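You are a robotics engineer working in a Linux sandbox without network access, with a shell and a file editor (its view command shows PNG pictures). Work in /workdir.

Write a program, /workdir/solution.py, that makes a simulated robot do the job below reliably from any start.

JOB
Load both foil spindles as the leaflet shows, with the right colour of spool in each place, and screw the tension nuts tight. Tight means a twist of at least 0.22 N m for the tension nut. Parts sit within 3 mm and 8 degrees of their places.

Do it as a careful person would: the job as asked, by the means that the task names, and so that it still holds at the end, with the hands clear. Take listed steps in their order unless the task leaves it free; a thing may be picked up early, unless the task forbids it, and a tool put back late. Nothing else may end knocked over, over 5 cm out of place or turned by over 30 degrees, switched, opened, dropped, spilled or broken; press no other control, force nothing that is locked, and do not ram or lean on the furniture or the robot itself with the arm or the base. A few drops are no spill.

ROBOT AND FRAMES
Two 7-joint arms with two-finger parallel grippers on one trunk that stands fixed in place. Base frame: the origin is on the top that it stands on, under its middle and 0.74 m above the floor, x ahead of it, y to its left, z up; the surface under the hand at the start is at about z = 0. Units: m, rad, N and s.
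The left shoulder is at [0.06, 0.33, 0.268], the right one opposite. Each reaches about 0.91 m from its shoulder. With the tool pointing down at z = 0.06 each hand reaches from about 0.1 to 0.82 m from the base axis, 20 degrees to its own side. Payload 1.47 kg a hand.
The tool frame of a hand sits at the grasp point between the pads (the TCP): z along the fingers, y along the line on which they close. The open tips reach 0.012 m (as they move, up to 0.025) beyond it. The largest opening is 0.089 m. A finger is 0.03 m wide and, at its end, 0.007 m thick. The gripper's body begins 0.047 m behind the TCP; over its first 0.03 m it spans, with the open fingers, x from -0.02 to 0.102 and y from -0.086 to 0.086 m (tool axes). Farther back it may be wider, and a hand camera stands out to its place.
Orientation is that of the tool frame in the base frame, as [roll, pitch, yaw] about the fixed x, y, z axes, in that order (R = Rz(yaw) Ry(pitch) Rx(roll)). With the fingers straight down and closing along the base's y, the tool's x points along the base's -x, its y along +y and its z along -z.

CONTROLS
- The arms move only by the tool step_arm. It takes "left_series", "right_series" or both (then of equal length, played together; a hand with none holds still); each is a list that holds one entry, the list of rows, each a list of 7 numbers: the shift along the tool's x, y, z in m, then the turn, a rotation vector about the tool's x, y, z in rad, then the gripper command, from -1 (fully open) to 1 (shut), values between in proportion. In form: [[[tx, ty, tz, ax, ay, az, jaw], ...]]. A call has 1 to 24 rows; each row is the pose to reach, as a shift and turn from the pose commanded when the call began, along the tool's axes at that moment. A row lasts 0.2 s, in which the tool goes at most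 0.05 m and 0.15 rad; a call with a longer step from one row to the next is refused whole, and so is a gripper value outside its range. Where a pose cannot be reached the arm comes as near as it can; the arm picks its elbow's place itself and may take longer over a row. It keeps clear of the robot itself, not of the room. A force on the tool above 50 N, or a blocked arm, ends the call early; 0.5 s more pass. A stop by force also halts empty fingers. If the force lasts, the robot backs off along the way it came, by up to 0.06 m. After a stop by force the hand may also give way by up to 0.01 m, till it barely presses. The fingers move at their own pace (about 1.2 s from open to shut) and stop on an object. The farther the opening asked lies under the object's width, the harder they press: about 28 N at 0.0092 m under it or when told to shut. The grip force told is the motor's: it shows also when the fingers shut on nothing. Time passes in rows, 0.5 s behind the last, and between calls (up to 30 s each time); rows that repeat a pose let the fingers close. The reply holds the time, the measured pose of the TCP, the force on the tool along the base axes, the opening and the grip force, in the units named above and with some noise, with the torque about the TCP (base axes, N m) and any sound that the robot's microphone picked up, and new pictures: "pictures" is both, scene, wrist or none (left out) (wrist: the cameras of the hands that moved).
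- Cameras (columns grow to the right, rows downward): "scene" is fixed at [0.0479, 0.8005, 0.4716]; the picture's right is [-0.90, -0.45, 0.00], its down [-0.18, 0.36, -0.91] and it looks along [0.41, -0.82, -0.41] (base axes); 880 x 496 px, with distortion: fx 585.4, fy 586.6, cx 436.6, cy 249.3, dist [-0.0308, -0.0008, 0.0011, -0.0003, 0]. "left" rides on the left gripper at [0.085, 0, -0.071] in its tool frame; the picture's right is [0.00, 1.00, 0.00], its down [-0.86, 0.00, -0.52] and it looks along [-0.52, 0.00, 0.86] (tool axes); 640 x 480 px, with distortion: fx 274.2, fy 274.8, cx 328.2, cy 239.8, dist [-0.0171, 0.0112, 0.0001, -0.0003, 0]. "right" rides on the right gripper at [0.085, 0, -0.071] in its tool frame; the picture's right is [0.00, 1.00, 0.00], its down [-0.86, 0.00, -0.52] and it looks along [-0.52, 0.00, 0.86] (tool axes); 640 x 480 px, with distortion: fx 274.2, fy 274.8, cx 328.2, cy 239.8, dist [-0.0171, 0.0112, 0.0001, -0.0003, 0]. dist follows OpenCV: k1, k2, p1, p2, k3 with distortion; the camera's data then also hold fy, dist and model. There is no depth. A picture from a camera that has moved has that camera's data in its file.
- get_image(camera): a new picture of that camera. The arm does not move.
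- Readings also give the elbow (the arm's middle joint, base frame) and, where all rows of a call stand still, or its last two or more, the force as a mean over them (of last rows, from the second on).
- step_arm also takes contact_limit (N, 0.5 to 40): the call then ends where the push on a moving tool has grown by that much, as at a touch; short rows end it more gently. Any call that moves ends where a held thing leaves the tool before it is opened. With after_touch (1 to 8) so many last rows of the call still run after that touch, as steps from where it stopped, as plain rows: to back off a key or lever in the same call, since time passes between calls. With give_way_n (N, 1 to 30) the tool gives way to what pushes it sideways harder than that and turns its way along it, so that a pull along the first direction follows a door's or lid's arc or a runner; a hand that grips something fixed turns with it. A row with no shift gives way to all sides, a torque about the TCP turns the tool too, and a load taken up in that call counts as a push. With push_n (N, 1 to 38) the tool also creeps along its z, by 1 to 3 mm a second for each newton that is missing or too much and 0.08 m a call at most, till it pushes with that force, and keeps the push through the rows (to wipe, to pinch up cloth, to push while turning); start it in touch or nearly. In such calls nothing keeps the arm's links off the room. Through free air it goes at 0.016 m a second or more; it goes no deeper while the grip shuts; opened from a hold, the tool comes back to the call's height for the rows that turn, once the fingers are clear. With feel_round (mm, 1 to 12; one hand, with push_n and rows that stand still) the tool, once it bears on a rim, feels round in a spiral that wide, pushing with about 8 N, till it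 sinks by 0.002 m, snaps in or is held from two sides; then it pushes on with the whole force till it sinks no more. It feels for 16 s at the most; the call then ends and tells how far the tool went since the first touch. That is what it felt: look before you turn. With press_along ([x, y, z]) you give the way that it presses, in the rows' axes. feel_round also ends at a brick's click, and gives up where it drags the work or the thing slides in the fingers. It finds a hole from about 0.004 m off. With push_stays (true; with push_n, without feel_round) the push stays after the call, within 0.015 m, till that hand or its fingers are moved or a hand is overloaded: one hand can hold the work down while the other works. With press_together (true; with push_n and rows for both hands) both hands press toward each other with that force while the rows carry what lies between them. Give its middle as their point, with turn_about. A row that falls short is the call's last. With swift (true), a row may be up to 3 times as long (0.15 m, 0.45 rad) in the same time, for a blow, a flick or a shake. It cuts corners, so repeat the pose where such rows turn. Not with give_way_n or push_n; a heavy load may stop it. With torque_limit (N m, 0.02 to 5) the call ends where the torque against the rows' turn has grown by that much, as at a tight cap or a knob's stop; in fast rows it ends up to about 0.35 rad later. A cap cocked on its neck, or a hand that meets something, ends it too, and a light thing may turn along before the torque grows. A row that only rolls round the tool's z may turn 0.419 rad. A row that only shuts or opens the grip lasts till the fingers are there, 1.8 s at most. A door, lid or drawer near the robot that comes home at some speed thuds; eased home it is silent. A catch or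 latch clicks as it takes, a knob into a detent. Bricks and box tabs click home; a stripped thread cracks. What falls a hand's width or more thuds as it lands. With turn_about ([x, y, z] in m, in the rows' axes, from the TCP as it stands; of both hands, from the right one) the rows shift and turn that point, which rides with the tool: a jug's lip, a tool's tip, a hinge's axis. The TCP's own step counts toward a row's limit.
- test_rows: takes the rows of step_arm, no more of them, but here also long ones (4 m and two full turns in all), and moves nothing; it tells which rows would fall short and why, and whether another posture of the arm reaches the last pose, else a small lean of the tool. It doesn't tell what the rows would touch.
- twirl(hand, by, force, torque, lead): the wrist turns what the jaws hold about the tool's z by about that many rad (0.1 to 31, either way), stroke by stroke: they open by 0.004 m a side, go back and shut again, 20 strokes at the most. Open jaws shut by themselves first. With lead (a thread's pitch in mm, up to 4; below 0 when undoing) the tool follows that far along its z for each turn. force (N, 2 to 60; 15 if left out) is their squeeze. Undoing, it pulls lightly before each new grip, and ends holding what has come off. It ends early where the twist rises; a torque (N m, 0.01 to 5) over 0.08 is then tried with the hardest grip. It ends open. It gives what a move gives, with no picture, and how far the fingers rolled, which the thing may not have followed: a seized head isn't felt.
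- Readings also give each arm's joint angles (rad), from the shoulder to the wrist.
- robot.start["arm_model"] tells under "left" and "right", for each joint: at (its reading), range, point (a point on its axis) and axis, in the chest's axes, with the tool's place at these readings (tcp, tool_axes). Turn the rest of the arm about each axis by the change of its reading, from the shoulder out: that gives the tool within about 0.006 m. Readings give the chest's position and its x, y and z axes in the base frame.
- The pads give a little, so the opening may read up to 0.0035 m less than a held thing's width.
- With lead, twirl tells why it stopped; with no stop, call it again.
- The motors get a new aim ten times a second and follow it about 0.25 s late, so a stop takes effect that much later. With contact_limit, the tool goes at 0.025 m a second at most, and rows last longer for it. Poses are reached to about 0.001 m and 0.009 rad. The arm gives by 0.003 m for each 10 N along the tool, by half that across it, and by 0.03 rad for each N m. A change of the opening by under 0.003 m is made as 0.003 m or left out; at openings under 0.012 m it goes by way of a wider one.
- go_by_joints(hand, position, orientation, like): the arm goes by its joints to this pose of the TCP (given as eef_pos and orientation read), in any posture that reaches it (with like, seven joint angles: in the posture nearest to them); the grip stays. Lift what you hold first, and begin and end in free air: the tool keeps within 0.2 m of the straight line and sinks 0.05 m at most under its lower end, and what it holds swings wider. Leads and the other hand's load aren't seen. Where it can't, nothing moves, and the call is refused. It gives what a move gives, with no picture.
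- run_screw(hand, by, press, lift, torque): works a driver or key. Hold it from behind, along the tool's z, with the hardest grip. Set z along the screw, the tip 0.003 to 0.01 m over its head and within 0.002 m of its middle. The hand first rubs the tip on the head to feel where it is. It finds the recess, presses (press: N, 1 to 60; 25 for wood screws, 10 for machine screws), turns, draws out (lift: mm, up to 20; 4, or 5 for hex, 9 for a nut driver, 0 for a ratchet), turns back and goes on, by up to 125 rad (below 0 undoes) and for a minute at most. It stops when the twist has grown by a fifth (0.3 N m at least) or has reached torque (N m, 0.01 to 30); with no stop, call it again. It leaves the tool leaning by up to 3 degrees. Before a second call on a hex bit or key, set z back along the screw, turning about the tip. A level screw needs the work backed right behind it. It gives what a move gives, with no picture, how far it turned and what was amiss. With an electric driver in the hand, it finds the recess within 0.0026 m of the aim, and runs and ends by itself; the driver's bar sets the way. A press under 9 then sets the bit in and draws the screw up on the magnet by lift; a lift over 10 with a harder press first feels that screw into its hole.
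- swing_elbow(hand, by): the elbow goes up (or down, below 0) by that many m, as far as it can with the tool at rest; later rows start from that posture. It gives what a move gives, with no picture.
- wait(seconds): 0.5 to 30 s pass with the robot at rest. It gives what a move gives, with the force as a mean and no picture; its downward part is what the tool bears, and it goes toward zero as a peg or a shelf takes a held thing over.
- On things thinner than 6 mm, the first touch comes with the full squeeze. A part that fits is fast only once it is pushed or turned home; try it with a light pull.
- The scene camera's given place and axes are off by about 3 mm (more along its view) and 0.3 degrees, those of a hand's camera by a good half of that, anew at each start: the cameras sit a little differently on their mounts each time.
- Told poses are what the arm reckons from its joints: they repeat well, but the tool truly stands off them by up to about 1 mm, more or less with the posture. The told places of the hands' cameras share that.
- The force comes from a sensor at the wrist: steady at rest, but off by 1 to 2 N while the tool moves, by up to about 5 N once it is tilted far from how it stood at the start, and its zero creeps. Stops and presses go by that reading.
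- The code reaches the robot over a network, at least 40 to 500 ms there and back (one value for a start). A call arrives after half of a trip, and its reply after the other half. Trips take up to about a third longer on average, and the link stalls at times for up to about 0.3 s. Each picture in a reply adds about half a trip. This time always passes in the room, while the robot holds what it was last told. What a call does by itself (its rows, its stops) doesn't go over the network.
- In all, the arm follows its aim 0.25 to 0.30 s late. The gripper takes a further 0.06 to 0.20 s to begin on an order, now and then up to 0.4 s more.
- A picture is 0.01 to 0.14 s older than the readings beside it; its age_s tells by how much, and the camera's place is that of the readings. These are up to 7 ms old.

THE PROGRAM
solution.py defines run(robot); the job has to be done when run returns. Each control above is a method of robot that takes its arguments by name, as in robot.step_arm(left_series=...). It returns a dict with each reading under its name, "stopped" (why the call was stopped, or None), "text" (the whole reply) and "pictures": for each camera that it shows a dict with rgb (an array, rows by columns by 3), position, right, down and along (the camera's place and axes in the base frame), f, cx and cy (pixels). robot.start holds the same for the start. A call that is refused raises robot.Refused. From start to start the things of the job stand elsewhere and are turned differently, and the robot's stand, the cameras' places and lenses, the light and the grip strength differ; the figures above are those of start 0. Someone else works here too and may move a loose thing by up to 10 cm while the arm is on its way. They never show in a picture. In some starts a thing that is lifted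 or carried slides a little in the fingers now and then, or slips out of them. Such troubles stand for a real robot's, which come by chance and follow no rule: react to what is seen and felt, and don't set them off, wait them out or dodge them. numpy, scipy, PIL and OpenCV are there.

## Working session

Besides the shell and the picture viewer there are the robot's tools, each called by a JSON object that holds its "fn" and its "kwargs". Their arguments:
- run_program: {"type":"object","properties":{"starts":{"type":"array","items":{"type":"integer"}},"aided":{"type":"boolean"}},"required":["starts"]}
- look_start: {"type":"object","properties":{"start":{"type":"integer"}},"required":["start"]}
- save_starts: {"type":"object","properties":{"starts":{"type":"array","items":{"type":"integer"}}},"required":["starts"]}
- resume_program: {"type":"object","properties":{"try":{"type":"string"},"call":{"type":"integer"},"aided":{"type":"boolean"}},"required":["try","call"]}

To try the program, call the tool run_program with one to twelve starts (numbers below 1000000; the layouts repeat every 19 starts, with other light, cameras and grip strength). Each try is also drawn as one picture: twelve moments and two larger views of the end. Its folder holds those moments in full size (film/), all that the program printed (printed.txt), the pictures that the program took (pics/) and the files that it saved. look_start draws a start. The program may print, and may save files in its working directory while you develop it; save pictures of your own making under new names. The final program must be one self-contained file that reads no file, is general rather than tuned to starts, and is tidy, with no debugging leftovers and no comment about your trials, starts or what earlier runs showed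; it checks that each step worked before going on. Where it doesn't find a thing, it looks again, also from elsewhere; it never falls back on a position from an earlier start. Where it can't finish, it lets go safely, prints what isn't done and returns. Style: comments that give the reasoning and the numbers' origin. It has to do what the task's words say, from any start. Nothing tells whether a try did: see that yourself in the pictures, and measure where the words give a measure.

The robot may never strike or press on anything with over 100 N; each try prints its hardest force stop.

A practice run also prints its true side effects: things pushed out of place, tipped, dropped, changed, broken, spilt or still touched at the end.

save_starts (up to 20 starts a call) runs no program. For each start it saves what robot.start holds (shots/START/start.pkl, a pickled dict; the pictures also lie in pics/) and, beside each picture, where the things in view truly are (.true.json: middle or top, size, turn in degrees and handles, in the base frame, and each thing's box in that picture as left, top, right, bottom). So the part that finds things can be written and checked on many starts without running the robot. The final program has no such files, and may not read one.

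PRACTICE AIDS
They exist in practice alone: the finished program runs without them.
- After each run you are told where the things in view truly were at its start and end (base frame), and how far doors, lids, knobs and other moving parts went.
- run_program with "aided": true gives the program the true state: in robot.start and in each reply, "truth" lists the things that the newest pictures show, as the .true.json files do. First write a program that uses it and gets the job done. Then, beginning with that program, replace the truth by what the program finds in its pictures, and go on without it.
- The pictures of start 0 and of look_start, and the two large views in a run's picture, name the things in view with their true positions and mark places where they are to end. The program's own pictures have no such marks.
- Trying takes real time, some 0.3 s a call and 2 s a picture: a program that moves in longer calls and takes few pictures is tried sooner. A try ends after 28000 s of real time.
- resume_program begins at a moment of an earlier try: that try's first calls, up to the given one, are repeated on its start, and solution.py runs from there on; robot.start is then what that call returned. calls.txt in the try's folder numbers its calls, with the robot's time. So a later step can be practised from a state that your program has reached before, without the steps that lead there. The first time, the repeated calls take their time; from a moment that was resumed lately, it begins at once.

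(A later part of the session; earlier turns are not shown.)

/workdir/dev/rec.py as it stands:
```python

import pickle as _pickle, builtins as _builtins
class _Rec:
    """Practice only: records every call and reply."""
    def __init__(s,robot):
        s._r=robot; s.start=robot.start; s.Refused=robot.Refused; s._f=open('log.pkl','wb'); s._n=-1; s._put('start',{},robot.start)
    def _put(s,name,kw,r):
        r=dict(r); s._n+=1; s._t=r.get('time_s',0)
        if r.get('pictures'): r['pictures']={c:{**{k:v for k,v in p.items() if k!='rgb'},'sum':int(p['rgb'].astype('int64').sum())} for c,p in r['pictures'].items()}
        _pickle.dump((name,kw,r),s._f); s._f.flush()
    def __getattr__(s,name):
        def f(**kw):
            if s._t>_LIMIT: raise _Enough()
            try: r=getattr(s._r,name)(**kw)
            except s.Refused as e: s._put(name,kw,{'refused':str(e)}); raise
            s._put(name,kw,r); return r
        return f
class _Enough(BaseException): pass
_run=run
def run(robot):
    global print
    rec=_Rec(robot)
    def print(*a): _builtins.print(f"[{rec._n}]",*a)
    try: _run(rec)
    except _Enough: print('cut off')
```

View /workdir/shots/17/pics/000_scene.png

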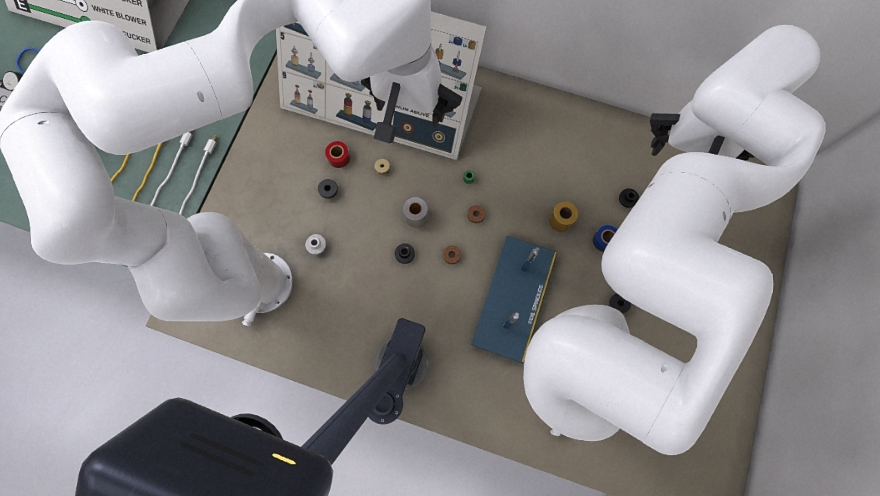

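```bash
cd /workdir && ls src dev runs && cat build.sh && cat src/10_geometry* src/20_things*
```

```text
dev:
a.png
b.png
cam.py
crops.py
data.py
dry.py
dryall.sh
exp1.py
exp2.py
exp3.py
exp4.py
exp_common.py
exp_model.py
leaf0.png
lib.py
lib0.py
m0.png
m1.png
mont.py
plot.py
rec.py
replay.py
rooms.pkl
rooms.py
rows.pkl
show.py
sub.py
summ.py
summ2.py
t.py
t10.py
t11.py
t12.py
t13.py
t14.py
t15.py
t16.py
t17.py
t18.py
t19.py
t2.py
t20.py
t21.py
t22.py
t23.py
t3.py
t4.py
t5.py
t6.py
t7.py
t8.py
t9.py
truths.pkl
vis.py
worlds.pkl

runs:
002_start1
003_start2
004_start2
005_start2
006_start2
007_start2
008_start2
009_start2
010_start20
010_start22
010_start29
010_start33
011_start21
011_start23
011_start24
011_start25
011_start26
011_start27
011_start28
011_start31
011_start32
011_start34
011_start37
011_start38
012_start30
012_start35
012_start36
012_start39
012_start41
012_start43
012_start44
012_start48
012_start49
012_start54
013_start57
013_start61
013_start66
013_start69
014_start57
014_start61
014_start66
014_start69

src:
10_geometry.py
20_things.py
30_view.py
35_find.py
40_arm.py
50_control.py
55_holds.py
60_job.py
#!/bin/bash
# build.sh [limit]: with a limit (sim seconds) the practice recorder is appended
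cd /workdir; cat src/*.py > solution.py
if [ -n "$1" ]; then echo "_LIMIT=$1" >> solution.py; cat dev/rec.py >> solution.py; fi
python3 -c "exec(open('/workdir/solution.py').read())" && wc -l solution.py
from dataclasses import dataclass
from functools import cached_property
from itertools import product

import cv2
import numpy as np
from scipy.spatial.transform import Rotation

MM = 0.001
UP = np.array([0.0, 0.0, 1.0])
HANDS = ("left", "right")
HEADINGS = np.radians(np.arange(0, 360, 15))


# --------------------------------------------------------------------------------------
# Geometry
# --------------------------------------------------------------------------------------

def norm(v):
    return np.sqrt(np.einsum("...i,...i", v, v))


def unit(v):
    v = np.asarray(v, float)
    return v / np.maximum(norm(v), 1e-12)[..., None]


def level(heading):
    """The horizontal unit vector with this compass heading."""
    return np.array([np.cos(heading), np.sin(heading), 0.0])


def turn(rotvec):
    return Rotation.from_rotvec(rotvec).as_matrix()


def turn_vector(matrix):
    return Rotation.from_matrix(matrix).as_rotvec()


def turns_about(axis, angles):
    """Rotation matrices about one unit axis for a whole array of angles (Rodrigues)."""
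    k = np.cross(np.eye(3), axis)
    angles = np.asarray(angles)[..., None, None]
    return np.eye(3) + np.sin(angles) * k + (1 - np.cos(angles)) * (k @ k)


def turn_onto(a, b):
    """The smallest rotation that takes direction a to direction b."""
    cross = np.cross(a, b)
    if norm(cross) < 1e-9:
        return np.eye(3) if a @ b > 0 else turn(np.pi * unit(np.cross(a, [0.6, 0.8, 0.0])))
    return turn(unit(cross) * np.arctan2(norm(cross), a @ b))


def wrap(angle):
    return (angle + np.pi) % (2 * np.pi) - np.pi


def upright(tilt):
    return abs(np.sin(tilt)) < 0.1


@dataclass
class Pose:
    """A frame: its origin p and the matrix R whose columns are its axes."""
    p: np.ndarray
    R: np.ndarray

    def out(self, local):
        return np.asarray(local) @ self.R.T + self.p

    def into(self, points):
        return (np.asarray(points) - self.p) @ self.R

    def shifted(self, by):
        return Pose(self.p + by, self.R)

    def __matmul__(self, inner):
        return Pose(self.out(inner.p), self.R @ inner.R)

    def inverse(self):
        return Pose(-self.p @ self.R, self.R.T)

    def toward(self, other, share):
        swing = turn_vector(self.R.T @ other.R)
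        return Pose(self.p + share * (other.p - self.p), self.R @ turn(share * swing))


def flat_pose(x, y, yaw, z=0.0):
    return Pose(np.array([x, y, z]), turns_about(UP, yaw))


def tool_axes(heading, lean):
    """Tool axes with the camera side facing `heading` and the fingers pointing `lean`
    away from straight down toward that same side, so that the camera is on top."""
    ahead = level(heading)
    x = np.cos(lean) * ahead + np.sin(lean) * UP
    z = np.sin(lean) * ahead - np.cos(lean) * UP
    return np.column_stack([x, np.cross(z, x), z])


@dataclass
class Box:
    pose: Pose
    half: tuple

    def distance(self, points):
        d = np.abs(self.pose.into(points)) - self.half
        return norm(np.maximum(d, 0)) + np.minimum(d.max(-1), 0)

    def hides(self, eye, points):
        """Which of the points lie behind this box, seen from the eye (slab test)."""
        start = self.pose.into(eye)
        ray = self.pose.into(points) - start + 1e-12
        a, b = (self.half - start) / ray, (-start - self.half) / ray
        enter, leave = np.minimum(a, b).max(-1), np.maximum(a, b).min(-1)
        return np.maximum(enter, 0) < np.minimum(leave, 1)


class Walls(Box):
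    """A box to stay inside of."""

    def distance(self, points):
        return -super().distance(points)


@dataclass
class Rod:
    """A flat-ended cylinder from a to b."""
    a: np.ndarray
    b: np.ndarray
    radius: float

    def distance(self, points):
        span = np.subtract(self.b, self.a)
        rel = points - np.add(self.a, self.b) / 2
        along = rel @ unit(span)
        side = np.sqrt(np.maximum(norm(rel) ** 2 - along ** 2, 0)) - self.radius
        end = np.abs(along) - norm(span) / 2
        inside = np.minimum(np.maximum(side, end), 0)
        return np.hypot(np.maximum(side, 0), np.maximum(end, 0)) + inside

    def hides(self, eye, points):
        """Which of the points lie behind this rod: the line of sight is tested where it
        comes nearest to the axis between the two end planes."""
        span = np.subtract(self.b, self.a)
        start, ray, axis = eye - self.a, points - eye, unit(span)
        ends = (np.array([[0], [norm(span)]]) - start @ axis) / (ray @ axis + 1e-12)
        enter, leave = np.maximum(ends.min(0), 0), np.minimum(ends.max(0), 1)
        start, ray = np.cross(start, axis), np.cross(ray, axis)
        nearest = np.clip(-(ray @ start) / (norm(ray) ** 2 + 1e-12), enter, leave)
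        return (enter < leave) & (norm(start + nearest[:, None] * ray) < self.radius)


# --------------------------------------------------------------------------------------
# The things of the job. Sizes are in mm, measured in close-up pictures.
# --------------------------------------------------------------------------------------

def lines(*pairs, spacing=2 * MM):
    """Edge samples along straight lines: rows of a point and the stretch it stands for."""
    samples = []
    for a, b in np.array(pairs, float):
        count = int(norm(b - a) / spacing) + 1
        along = a + (np.arange(count)[:, None] + 0.5) / count * (b - a)
        samples.append(np.c_[along, np.tile((b - a) / count, (count, 1))])
    return np.concatenate(samples)


def lattice(x0, x1, y0, y1, pitch, z=0.0):
    x, y = np.mgrid[x0:x1 + 1e-9:pitch, y0:y1 + 1e-9:pitch]
    return np.stack([x, y, np.full_like(x, z)], -1)


def circle(radius, z):
    """Edge samples, about 2 mm apart, round the z axis."""
    count = int(np.pi * radius / MM) + 6
    a = np.arange(count) * 2 * np.pi / count
    return np.c_[radius * np.cos(a), radius * np.sin(a), np.full(count, z),
                 2 * np.pi * radius / count * np.c_[-np.sin(a), np.cos(a), 0 * a]]


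class Kind:
    """A kind of part. All are turned shapes with a bore, given by the (radius, height)
    corners of their outer wall. Their own frame is in the middle, z along the bore."""

    def __init__(self, name, wall, bore, colours, mouth=None, core=None):
        self.name, self.bore, self.colours = name, bore * MM, colours
        self.radius, self.height = np.max(wall, 0) * MM
        self.wall = np.array(wall) * MM - [0, self.height / 2]
        self.two_way = np.allclose(self.wall, self.wall[::-1] * [1, -1])
        # The two ends of the widest stretch of wall: it is gripped, and it bears in a stack.
        self.rim = self.wall[self.wall[:, 0] > self.radius - MM, 1]
        rings = [(r * MM, end * self.height / 2)
                 for r in (mouth or bore, core) if r for end in (-1, 1)]
        self.circles = np.concatenate([circle(r, z) for r, z in [*self.wall, *rings]])
        section = np.array([rings[-2], *self.wall, rings[-1]])
        self.skin = np.concatenate([circle(r, z)[:, :3] for r, z in (section[1:] + section[:-1]) / 2])

    def in_sight(self, eye, points):
        """Which points on the part are not hidden by the part itself."""
        steps = np.geomspace(0.5 * MM, 2 * self.radius, 12)[:, None, None]
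        x, y, z = np.moveaxis(points + steps * unit(eye - points), -1, 0)
        r, outer = np.hypot(x, y), np.interp(z, self.wall[:, 1], self.wall[:, 0], 0, 0)
        return ~((r > self.bore + 0.1 * MM) & (r < outer - 0.1 * MM)).any(0)

    def edges(self, eye):
        """The rims and the two outlines of each wall that can be seen from the eye."""
        found = [self.circles]
        for (r0, z0), (r1, z1) in zip(self.wall, self.wall[1:]):
            if z1 > z0:
                graze = (r0 + (r1 - r0) * (eye[2] - z0) / (z1 - z0)) / max(norm(eye[:2]), MM)
                for side in (-1, 1) if abs(graze) < 1 else ():
                    out = level(np.arctan2(eye[1], eye[0]) + side * np.arccos(graze))
                    found.append(lines((r0 * out + z0 * UP, r1 * out + z1 * UP)))
        found = np.concatenate(found)
        return found[self.in_sight(eye, found[:, :3])]

    def depth(self, tilt):
        """How far the part reaches below its middle when its axis is tilted from upright."""
        return (self.wall @ [abs(np.sin(tilt)), -np.cos(tilt)]).max()

    def rests(self):
        """The tilts at which it can lie: one for each side of its convex outline."""
        hull = cv2.convexHull(np.float32(np.r_[self.wall, self.wall * [-1, 1]] / MM))[:, 0]
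        dr, dz = (np.roll(hull, -1, 0) - hull).T
        tilts = np.radians(np.unique(np.degrees(np.arctan2(np.abs(dz), dr)).round().astype(float)))
        return tilts[tilts < 1.6] if self.two_way else tilts


def spool(colour, height, looks):
    return Kind(f"{colour} spool", [(25, 0), (25, height)], 12.5, looks, core=15.5)


# Glossy parts also take on the paler colours listed after their own when they glare.
DISC = Kind("brake disc", [(19, 0), (19, 10)], 6.5, ("cork",))
CONE = Kind("end cone", [(21, 0), (20.7, 10), (12, 10), (10, 22)], 6.5, ("black", "grey"), mouth=7.2)
DOUBLE = Kind("double cone", [(10, 0), (12, 12), (21, 12), (21, 22), (12, 22), (10, 34)], 6.5,
              ("white",), mouth=7.2)
GOLD, SILVER = spool("gold", 50, ("gold",)), spool("silver", 50, ("white", "grey"))
RED, BLUE = spool("red", 30, ("red",)), spool("blue", 30, ("blue",))
SPRING = Kind("tension spring", [(12, 0), (12, 20)], 6.5, ("green",))
NUT = Kind("tension nut", [(9, 0), (9, 6), (16.7, 6), (16.3, 16)], 4.2, ("brass", "white"), mouth=4.8)
KINDS = (DISC, CONE, DOUBLE, GOLD, SILVER, RED, BLUE, SPRING, NUT)


def attitude(heading, tilt):
    """Axes of a part whose own z is tilted from upright toward a heading."""
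    return turns_about(UP, heading) @ turn([0, tilt, 0])


@dataclass(eq=False)
class Part:
    kind: Kind
    pose: Pose
    evidence: float = 0.0   # how much a picture showed of it (see Match)

    @property
    def tilt(self):
        return np.arccos(np.clip(self.pose.R[2, 2], -1, 1))

    @property
    def solid(self):
        return Rod(*self.pose.out(np.outer([-0.5, 0.5], self.kind.height * UP)), self.kind.radius)


class Stand:
    """The plate with its two spindles. Seen from the front, which is the edge with the
    yellow stripe, x points to the right."""
    HALF = np.array([0.120, 0.055])
    TOP, SHOULDER, TIP = 0.016, 0.152, 0.169    # plate, end of the 12 mm shaft, end of the stud
    SHAFT = 0.006
    FEET = np.array([[-0.061, 0, 0], [0.061, 0, 0]])
    STRIPE = -0.051
    TEAL_MIDDLE, TEAL_LENGTH = TOP * UP, 0.24
    PATCHES = ((lattice(-0.11, 0.11, -0.03, 0.05, 0.02, TOP), ("teal",)),
               (lattice(-0.11, 0.11, STRIPE, STRIPE, 0.01, TOP), ("gold", "brass", "green")),
               (lattice(-0.035, 0.035, -0.042, -0.042, 0.002, TOP), ("white", "grey")),     # the label
               (lattice(-0.11, 0.11, -0.075, -0.075, 0.02), ("table",)),
               (lattice(-0.11, 0.11, 0.075, 0.075, 0.02), ("table",)))

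    @classmethod
    def edges(cls, eye):
        """The plate's upper edges, and the lower ones on the sides that face the eye."""
        corners = np.c_[cls.HALF * [(-1, -1), (1, -1), (1, 1), (-1, 1)], np.full(4, cls.TOP)]
        pairs = []
        for a, b in zip(corners, np.roll(corners, -1, 0)):
            pairs.append((a, b))
            if np.cross(b - a, UP) @ (eye - a) > 0:
                pairs.append((a - cls.TOP * UP, b - cls.TOP * UP))
        pairs += [[(x, cls.STRIPE + y, cls.TOP) for x in (-0.116, 0.116)] for y in (-1.5 * MM, 1.5 * MM)]
        return lines(*pairs, spacing=4 * MM)


class Leaflet:
    """The sloping board. Its frame is under the middle of its lower edge, x to the right."""
    SLOPE = turn([np.radians(55), 0, 0])
    HALF_WIDTH, LENGTH = 0.21, 0.325
    PANEL = np.array([(0.056, 0.013, 0), (0.195, 0.013, 0), (0.195, 0.076, 0), (0.056, 0.076, 0)]) @ SLOPE.T
    TEAL_MIDDLE, TEAL_LENGTH = PANEL.mean(0), 0.139
    PATCHES = ((lattice(0.065, 0.19, 0.021, 0.07, 0.012) @ SLOPE.T, ("teal",)),
               (lattice(-0.2, 0.05, 0.008, 0.008, 0.01) @ SLOPE.T, ("white", "grey")),
               (lattice(-0.2, 0.2, 0.09, 0.3, 0.04) @ SLOPE.T, ("white", "grey")),
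               (lattice(-0.2, 0.2, -0.015, -0.015, 0.02), ("table",)))

    @classmethod
    def edges(cls, eye):
        """The board's outline and the dark panel that shows the stand from above."""
        board = [(-1, 0, 0), (1, 0, 0), (1, 1, 0), (-1, 1, 0)] * np.r_[cls.HALF_WIDTH, cls.LENGTH, 0] @ cls.SLOPE.T
        return lines(*[(shape[k - 1], shape[k]) for shape in (board, cls.PANEL) for k in range(4)], spacing=6 * MM)

    @classmethod
    def solid(cls, pose):
        middle = pose @ Pose(cls.SLOPE @ [0, cls.LENGTH / 2, 0], cls.SLOPE)
        return Box(middle, (cls.HALF_WIDTH + 3 * MM, cls.LENGTH / 2 + 3 * MM, 4 * MM))


class Fingers:
    """The wide open fingers as the hand's own camera sees them, in the tool frame."""
    OUTLINE = np.array([[(14, 45, 11.1), (-14, 45, 11.1)], [(-15.3, 45, 9), (-15.3, 45, -22)],
                        [(14.7, 47.5, 11.6), (14.7, 51, 11.6)], [(14.7, 52.3, 9), (14.7, 52.3, -6)]]) * MM

    @classmethod
    def edges(cls, eye):
        return lines(*cls.OUTLINE, *cls.OUTLINE * [1, -1, 1], spacing=MM)

    @staticmethod
    def hiders(tool, opening):
        """Boxes for what the hand hides from its camera: pads, their backs, links, body."""
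        half, tip = opening / 2 / MM, fingertip(opening) / MM
        boxes = [((0, 0, -80), (25, 58, 34))]
        for side in (-1, 1):
            boxes += [((0, side * (half + 4), tip - 20), (16, 4.5, 21)),
                      ((0, side * (half + 8), tip - 40), (16, 8, 25)),
                      ((0, side * (half + 14), tip - 60), (20, 14, 22))]
        return [Box(Pose(tool.out(np.multiply(middle, MM)), tool.R), np.multiply(half_size, MM))
                for middle, half_size in boxes]
```

```bash
cd /workdir && cat src/30_view* src/35_find*
```

```text
# --------------------------------------------------------------------------------------
# Pictures: colours, edges, and fitting a known shape to them
# --------------------------------------------------------------------------------------

# Colours are judged against the table, which takes out each camera's cast and exposure.
# A tone is (brightness, red - green, green - blue) in log units; against true grey the
# beige table has this tint:
TABLE_TINT = np.float32([0.05, 0.13])
TONES = np.float32([[1 / 3, 1 / 3, 1 / 3], [1, -1, 0], [0, 1, -1]])

# Ranges of hue (degrees), saturation and brightness. Shade and glare keep the hue.
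ANY = (-999, 999)
COLOURS = {
    "table": ((45, 95), (0.085, 0.21), (-0.75, 0.4)),
    "red": ((-45, 25), (0.40, 9), ANY),
    "cork": ((30, 56), (0.30, 0.65), (-0.95, 0.15)),
    "brass": ((58, 100), (0.21, 0.50), (-0.45, 9)),
    "gold": ((62, 100), (0.45, 9), ANY),
    "green": ((115, 170), (0.25, 9), ANY),
    "teal": ((180, 235), (0.10, 0.72), (-9, 0.1)),
    "blue": ((215, 290), (0.45, 9), ANY),
    "black": (ANY, (0, 0.16), (-9, -0.6)),
    "grey": (ANY, (0, 0.075), (-0.6, 0.05)),
    "white": (ANY, (0, 0.09), (0.05, 9)),
}


def pick_pixels(image, pixels, outside=0):
    """The image's values at a two-dimensional array of fractional pixel positions."""
    return cv2.remap(image, np.float32(pixels), None, cv2.INTER_LINEAR, borderValue=outside)


class View:
    """One picture from a hand's camera. `hiders` are solids that may stand in the way."""

    def __init__(self, picture, camera=None, hiders=()):
        self.rgb, self.hiders = np.float32(picture["rgb"]), list(hiders)
        axes = np.transpose([picture[key] for key in ("right", "down", "along")])
        self.camera = camera or Pose(np.array(picture["position"]), turn(turn_vector(axes)))
        self.focus = np.array([picture["f"], picture.get("fy", picture["f"])])
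        self.middle = np.array([picture["cx"], picture["cy"]]) - 0.5    # told from a pixel's corner
        self.dist = np.array(picture.get("dist", np.zeros(5)), float)
        self.size = np.array(self.rgb.shape[1::-1])
        self.masks, self.fields = {}, {}

    def project(self, points):
        q = self.camera.into(points)
        x, y = np.moveaxis(np.clip(q[..., :2] / np.maximum(q[..., 2:], 1e-6), -2, 2), -1, 0)
        k1, k2, p1, p2, k3 = self.dist
        r2 = x * x + y * y
        gain = 1 + r2 * (k1 + r2 * (k2 + r2 * k3)) * (r2 < 3) + 2 * (p1 * y + p2 * x)
        return np.stack([x * gain + p2 * r2, y * gain + p1 * r2], -1) * self.focus + self.middle

    def on_plane(self, pixels, z):
        """Where the lines of sight through these pixels meet the height z."""
        flat = cv2.undistortPoints(((pixels - self.middle) / self.focus).reshape(-1, 1, 2),
                                   np.eye(3), self.dist)[:, 0]
        rays = np.c_[flat, np.ones(len(flat))] @ self.camera.R.T
        return self.camera.p + rays * (z - self.camera.p[2]) / np.minimum(rays[:, 2:], -1e-3)

    def shows(self, points, hiders=()):
        """Which of the points are in the picture and not behind anything known."""
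        seen = (np.abs(self.project(points) - self.size / 2) < self.size / 2 - 3).all(-1)
        for solid in [*self.hiders, *hiders]:
            seen[seen] = ~solid.hides(self.camera.p, points[seen])
        return seen

    @cached_property
    def tone(self):
        """Hue, saturation and brightness of each pixel."""
        tone = cv2.transform(np.log(cv2.GaussianBlur(self.rgb, (0, 0), 0.8) + 4), TONES)
        # The gripper's white body, at the foot of the picture, tells roughly how the table
        # must look. The pixels that come near to that tell it exactly.
        table = np.median(tone[-30:-5, 220:-220].reshape(-1, 3), 0) + np.r_[-0.2, 0.9 * TABLE_TINT]
        samples = tone[:-60:6, ::6].reshape(-1, 3)
        for within in (0.06, 0.04, 0.04):
            near = samples[norm((samples - table) * [0.05, 1, 1]) < within]
            table = np.median(near, 0) if len(near) > 200 else table
        tone -= np.float32(table - np.r_[0, TABLE_TINT])
        saturation, hue = cv2.cartToPolar(tone[..., 1], tone[..., 2], angleInDegrees=True)
        return np.dstack([(hue + 50) % 360 - 50, saturation, tone[..., 0]])

    def mask(self, *colours):
        if colours not in self.masks:
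            found = [cv2.inRange(self.tone, *np.transpose(COLOURS[name])) for name in colours]
            self.masks[colours] = np.float32(np.any(found, 0))
        return self.masks[colours]

    def share(self, points, *colours, hiders=()):
        """The share of those of the points in sight that have one of these colours."""
        points = points[self.shows(points, hiders)]
        return float(pick_pixels(self.mask(*colours), self.project(points)[None]).mean()) if len(points) else 0.0

    def edge_field(self, blur):
        """Per pixel, the direction of the edge through it as (cos, sin) of twice its
        normal's angle, so that the contrast's sign doesn't matter. The length is near 1
        on the crest of any edge that stands out of the grain, however faint."""
        if blur not in self.fields and blur:
            self.fields[blur] = cv2.GaussianBlur(self.edge_field(0), (0, 0), blur) * (1 + blur ** 2) ** 0.5
        elif blur not in self.fields:
            # Adding 60 grey levels keeps the logarithm from blowing up the grain in the dark.
            tone = cv2.transform(np.log(cv2.GaussianBlur(self.rgb, (0, 0), 0.6) + 60), TONES)
            gx, gy = cv2.Scharr(tone, -1, 1, 0), cv2.Scharr(tone, -1, 0, 1)
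            xx, xy, yy = (cv2.transform(a * b, np.ones((1, 3))) for a, b in ((gx, gx), (gx, gy), (gy, gy)))
            # Left out are grain, soft shadows (under 1.2 % a pixel; Scharr's gain is 32)
            # and the halos that a camera's sharpening draws beside strong edges.
            floor = 4 * float(np.median((xx + yy)[:280:4, ::4])) + (0.012 * 32) ** 2
            crest = sum(share * cv2.dilate(xx + yy, np.ones((n, n))) for n, share in ((3, 0.9), (7, 0.1)))
            self.fields[blur] = np.dstack([xx - yy, 2 * xy]) / (crest[..., None] + floor)
        return self.fields[blur]

    def trace(self, shape, pose, hiders):
        """A shape's edge samples in sight: the points, their normals in the picture and
        their lengths in pixels, and which share of the shape's edges that is."""
        edges = shape.edges(pose.into(self.camera.p))
        points, stretch = pose.out(edges[:, :3]), edges[:, 3:] @ pose.R.T
        seen = self.shows(points, hiders)
        points, stretch = points[seen], stretch[seen]
        along = self.project(points + stretch / 2) - self.project(points - stretch / 2)
        return points, unit(along[:, ::-1] * [1, -1]), norm(along), seen.mean()


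@dataclass
class Match:
    pose: Pose
    score: float = 0.0      # mean agreement of the edges in sight: 0 by chance, 1 at best
    seen: float = 0.0       # the share of the edges that is in sight
    length: float = 0.0     # and their length in pixels

    @property
    def evidence(self):
        """Pixels of edge that agree, beyond the 0.2 that a search finds anywhere."""
        return (self.score - 0.2) * self.length


def freedom(shifts=(), turns=()):
    """The ways in which a pose may be off, each as long as it may be off."""
    return np.array([[*v, 0, 0, 0] for v in shifts] + [[0, 0, 0, *v] for v in turns])


def on_table(shift, yaw=0.0):
    return freedom(shift * np.eye(3)[:2], [yaw * UP] if yaw else [])


def fit(view, shape, pose, ways, hiders=(), pull=0.03):
    """Move a shape along the given ways until its edges lie best on the picture's: first
    over a grid that covers all of them, then over ever finer ones. `pull` is the score
    that going a whole way costs; it holds what the picture can't tell."""
    def grid(*halves):
        return np.stack(np.meshgrid(*[np.arange(-k, k + 1) for k in halves]), -1).reshape(-1, len(ways))

    guess, off = pose, np.zeros(len(ways))
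    for stage in ((None,), (1.0, 0.5), (0.3, 0.1)):
        points, normals, lengths, seen = view.trace(shape, pose, hiders)
        if len(points) < 20:
            return Match(guess)
        pixels = view.project(points)
        motion = ways[:, None, :3] + np.cross(ways[:, None, 3:], points - pose.p)
        flow = (view.project(points + 0.01 * motion) - pixels) / 0.01
        across = np.einsum("wni,ni->wn", flow, normals)
        weights = np.c_[normals[:, 0] ** 2 - normals[:, 1] ** 2, 2 * normals.prod(1)]
        weights = np.float32(weights * lengths[:, None] / lengths.sum()).ravel()
        # Combine the ways so that each moves the edges on its own, by `reach` pixels.
        reach, combined = np.linalg.eigh(across @ across.T / len(points))
        reach, step = np.sqrt(reach + 1), np.zeros(len(ways))
        for pitch in stage:
            if pitch is None:
                pitch = max(1.0, 2 * (reach.prod() / 1500) ** (1 / len(ways)))
                trials, blur = grid(*np.ceil(reach / pitch)), round(pitch)
            else:
                trials, blur = grid(*[2 if len(ways) < 5 else 1] * len(ways)), 0
            trials = step + (pitch * trials / reach) @ combined.T
            moved = pixels + (trials @ flow.reshape(len(ways), -1)).reshape(len(trials), -1, 2)
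            scores = pick_pixels(view.edge_field(blur), moved).reshape(len(trials), -1) @ weights
            best = np.argmax(scores - pull * norm(off + trials) ** 2)
            step = trials[best]
        off = off + step
        pose = Pose(guess.p + off @ ways[:, :3], turn(off @ ways[:, 3:]) @ guess.R)
    return Match(pose, float(scores[best]), seen, lengths.sum())


# --------------------------------------------------------------------------------------
# Finding things in a picture
# --------------------------------------------------------------------------------------

SIGHT = 0.62        # beyond this distance the smallest part is under 11 pixels wide
FOUND = 0.38        # true fits score 0.43 and more, fits to clutter under 0.38


class Table:
    """The table top, as the rectangle round all that has been seen of it."""

    def __init__(self):
        self.cells = lattice(-1, 1, -1, 1, 0.008)
        self.bare, self.seen = (np.zeros(self.cells.shape[:2], np.uint8) for _ in range(2))
        self.box = Box(flat_pose(0, 0, 0), np.array([0.05, 0.05, 9]))

    def add(self, view):
        cells = self.cells.reshape(-1, 3)
        seen = view.shows(cells) & (unit(cells - view.camera.p)[:, 2] < -0.35)
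        seen = seen.reshape(self.seen.shape)
        bare = np.uint8(seen & (pick_pixels(view.mask("table"), view.project(self.cells)) > 0.9))
        # Specks, and the thin fringe where a wall takes on the table's colour, don't count.
        self.bare |= cv2.morphologyEx(bare, cv2.MORPH_OPEN, np.ones((5, 5)))
        self.seen |= seen
        count, labels, stats, _ = cv2.connectedComponentsWithStats(self.bare)
        if count < 2:
            return
        top = labels == 1 + stats[1:, cv2.CC_STAT_AREA].argmax()
        rim = self.cells[top & (cv2.dilate(np.uint8(self.seen & ~top), None) > 0)]

        def extent(points, yaw):
            return np.sort(flat_pose(0, 0, yaw).into(points)[:, :2], 0)[[4, -5]]

        def on_sides(yaw):
            local = flat_pose(0, 0, yaw).into(rim)[:, None, :2]
            return np.exp(-((local - extent(rim, yaw)) / 0.01) ** 2).sum()

        yaw = max(np.radians(np.arange(-45, 45, 0.5)), key=on_sides) if len(rim) > 20 else 0.0
        low, high = extent(self.cells[top], yaw)
        middle = flat_pose(0, 0, yaw) @ flat_pose(*(low + high) / 2, 0)
        self.box = Box(middle, np.r_[(high - low) / 2, 9])

    def places(self, pitch, beyond=0.0, z=0.0):
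        """A grid of points over the table."""
        x, y, _ = self.box.half + beyond
        return self.box.pose.out(lattice(-x, x, -y, y, pitch, z))

    def walls(self, feet):
        """Each edge of the table is taken for a wall, except the one that the robot stands
        at: there the elbows may go 0.45 m behind the mast. The arms' feet are on the table."""
        feet = self.box.pose.into(feet)[:, :2]
        sides = np.array([np.minimum(-self.box.half[:2], feet.min(0) - 0.12),
                          np.maximum(self.box.half[:2], feet.max(0) + 0.12)])
        mast = self.box.pose.into(np.zeros(3))[:2]
        end, axis = np.unravel_index(np.abs(sides - mast).argmin(), (2, 2))
        sides[end, axis] = mast[axis] + (0.45 if end else -0.45)
        return Walls(self.box.pose @ flat_pose(*sides.mean(0), 0), np.r_[np.ptp(sides, axis=0) / 2, 9])


def locate(view, shape, hiders=()):
    """Find the stand or the leaflet. Each has a teal rectangle, whose long side is level:
    every teal blob of about its size is tried for it, both ways round. The shape's
    coloured patches must all show, which also tells its front from its back."""
    count, labels, stats, _ = cv2.connectedComponentsWithStats(
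        cv2.morphologyEx(np.uint8(view.mask("teal")), cv2.MORPH_OPEN, None))
    matches = [Match(None)]
    for label in 1 + np.flatnonzero(stats[1:, cv2.CC_STAT_AREA] > 300):
        blob = view.on_plane(np.argwhere(labels == label)[::3, ::-1], shape.TEAL_MIDDLE[2])
        (x, y), (long, short), angle = cv2.minAreaRect(np.float32(blob[:, :2]))
        if not 0.8 < max(long, short) / shape.TEAL_LENGTH < 1.6:
            continue
        for yaw in np.radians(angle + 90 * (short > long) + np.array([0, 180])):
            pose = flat_pose(x, y, yaw) @ flat_pose(*-shape.TEAL_MIDDLE[:2], 0)
            match = fit(view, shape, pose, on_table(0.02, 0.08), hiders)
            shares = [view.share(match.pose.out(patch.reshape(-1, 3)), *colours, hiders=hiders)
                      for patch, colours in shape.PATCHES]
            if match.score > FOUND and min(shares) > 0.1:
                matches.append(match)
    return max(matches, key=lambda match: match.evidence)


def fit_part(view, kind, pose, ways, hiders=(), pull=0.03):
    """Fit a part, and lower its score where too little of it has the right colour."""
    match = fit(view, kind, pose, ways, hiders, pull)
    skin = kind.skin[kind.in_sight(match.pose.into(view.camera.p), kind.skin)]
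    match.score *= min(1.0, view.share(match.pose.out(skin), *kind.colours, hiders=hiders) / 0.4)
    return match


def colour_spots(view, kind, table, hiders):
    """Places on the table where a part-sized patch has this kind's colour."""
    pitch = 0.004
    cells = table.places(pitch, z=0.7 * kind.height)
    mask = pick_pixels(view.mask(*kind.colours), view.project(cells))
    size = kind.radius / pitch
    spots = cv2.GaussianBlur(mask, (0, 0), 0.7 * size) - cv2.GaussianBlur(mask, (0, 0), 1.6 * size)
    peaks = cells[(spots > 0.13) & (spots == cv2.dilate(spots, np.ones((int(size) * 2 + 1,) * 2)))]
    return peaks[view.shows(peaks, hiders) & (table.box.distance(peaks) < -0.005)
                 & (norm(peaks - view.camera.p) < SIGHT)]


def find_parts(view, kind, table, hiders, ground, tumbled):
    """The parts of a kind that a picture shows. Parts stand on either end, unless they have
    `tumbled`: then each side is tried too, every 30 degrees round. `ground` gives the
    height of what lies under a place."""
    found = []
    for spot in colour_spots(view, kind, table, hiders):
        spot, matches = view.on_plane(view.project(spot), ground(spot) + spot[2])[0], []
        for tilt in kind.rests():
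            lying = not upright(tilt)
            place = np.r_[spot[:2], ground(spot) + kind.depth(tilt)]
            for heading in HEADINGS[:12 if kind.two_way else 24:2] if lying else [0]:
                if tumbled or not lying:
                    matches.append(fit_part(view, kind, Pose(place, attitude(heading, tilt)),
                                            on_table(0.012, 0.3 * lying), hiders))
        best = max(matches, key=lambda match: match.evidence)
        if best.score > FOUND and best.seen > 0.75:
            found.append(Part(kind, best.pose, best.evidence))
    return found


class Room:
    """What is known about the table and the things on it."""

    def __init__(self):
        self.table = Table()
        self.fixtures = {Stand: Match(None), Leaflet: Match(None)}
        self.loose = []
        self.stacks = ([], [])      # the parts that sit rightly on each spindle
        self.tumbled = set()        # kinds of which one may have fallen over
        self.unread = []            # pictures not yet searched for parts

    @property
    def stand(self):
        return self.fixtures[Stand].pose

    @property
    def furnished(self):
        return all(match.pose for match in self.fixtures.values())

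    def foot(self, spindle):
        return self.stand.out(Stand.FEET[spindle])

    def spindle_at(self, point):
        return next((i for i in (0, 1) if norm((point - self.foot(i))[:2]) < 0.012), None)

    def ground(self, point):
        return Stand.TOP * (np.abs(self.stand.into(point)[:2]) < Stand.HALF).all()

    def spindles(self, but=None):
        """Solids for the spindles and what they carry."""
        return [solid for i in (0, 1) if i != but and self.stand for solid in (
            Rod(self.foot(i), self.foot(i) + Stand.TIP * UP, Stand.SHAFT),
            *(part.solid for part in self.stacks[i]))]

    def leaflet(self):
        return [Leaflet.solid(pose) for pose in [self.fixtures[Leaflet].pose] if pose]

    def obstacles(self, work=None):
        """All solids, except those at the point where the hand is to work."""
        spindle = None if work is None else self.spindle_at(work)
        plate = [Box(self.stand, (*Stand.HALF, Stand.TOP))] if self.stand and spindle is None else []
        return [*plate, *self.leaflet(), *self.spindles(but=spindle),
                *(part.solid for part in self.loose if work is None or norm(part.pose.p - work) > 0.01)]

    def measure_stand(self, view):
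        """Fit the plate near its known place. Tells whether the picture shows it there."""
        hiders = [*self.leaflet(), *self.spindles(), *(part.solid for part in self.loose)]
        match = fit(view, Stand, self.stand, on_table(0.008, 0.03), hiders)
        if match.score > FOUND and match.seen > 0.25:
            self.set_stand(match)
        return self.fixtures[Stand] is match

    def set_stand(self, match):
        for part in [*self.stacks[0], *self.stacks[1]]:
            part.pose = match.pose @ self.stand.inverse() @ part.pose
        self.fixtures[Stand] = match

    def survey(self, view):
        """Learn about the table, the stand and the leaflet from a picture. A fixture takes
        the place that the best picture gave, unless it now plainly stands elsewhere."""
        self.table.add(view)
        for shape, known in self.fixtures.items():
            match = locate(view, shape)
            if match.evidence > known.evidence or (
                    match.evidence > 0.5 * known.evidence and norm(match.pose.p - known.pose.p) > 0.01):
                self.set_stand(match) if shape is Stand else self.fixtures.update({shape: match})

    def watch(self, view):
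        """Bring the loose parts up to date. This waits until the leaflet is known, since
        the parts drawn on it look much like the real ones."""
        self.unread.append(view)
        while self.furnished and self.unread:
            view, hiders = self.unread.pop(0), self.leaflet() + self.spindles()
            self.loose = [part for part in self.loose if not self.gone(view, part, hiders)]
            seen = [part for kind in KINDS for part in
                    find_parts(view, kind, self.table, hiders, self.ground, kind in self.tumbled)]
            # Two parts can't be in one place: the better evidence wins, the newer a bit sooner.
            for part in seen:
                rivals = [other for other in self.loose if norm((other.pose.p - part.pose.p)[:2])
                          < 0.7 * (other.kind.radius + part.kind.radius)]
                if all(part.evidence > other.evidence * (1 if other in seen else 0.75) for other in rivals):
                    self.loose = [other for other in self.loose if other not in rivals] + [part]

    @staticmethod
    def gone(view, part, hiders):
        skin = part.pose.out(part.kind.skin)
        return view.shows(skin, hiders).mean() > 0.7 and view.share(skin, "table", hiders=hiders) > 0.8
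```

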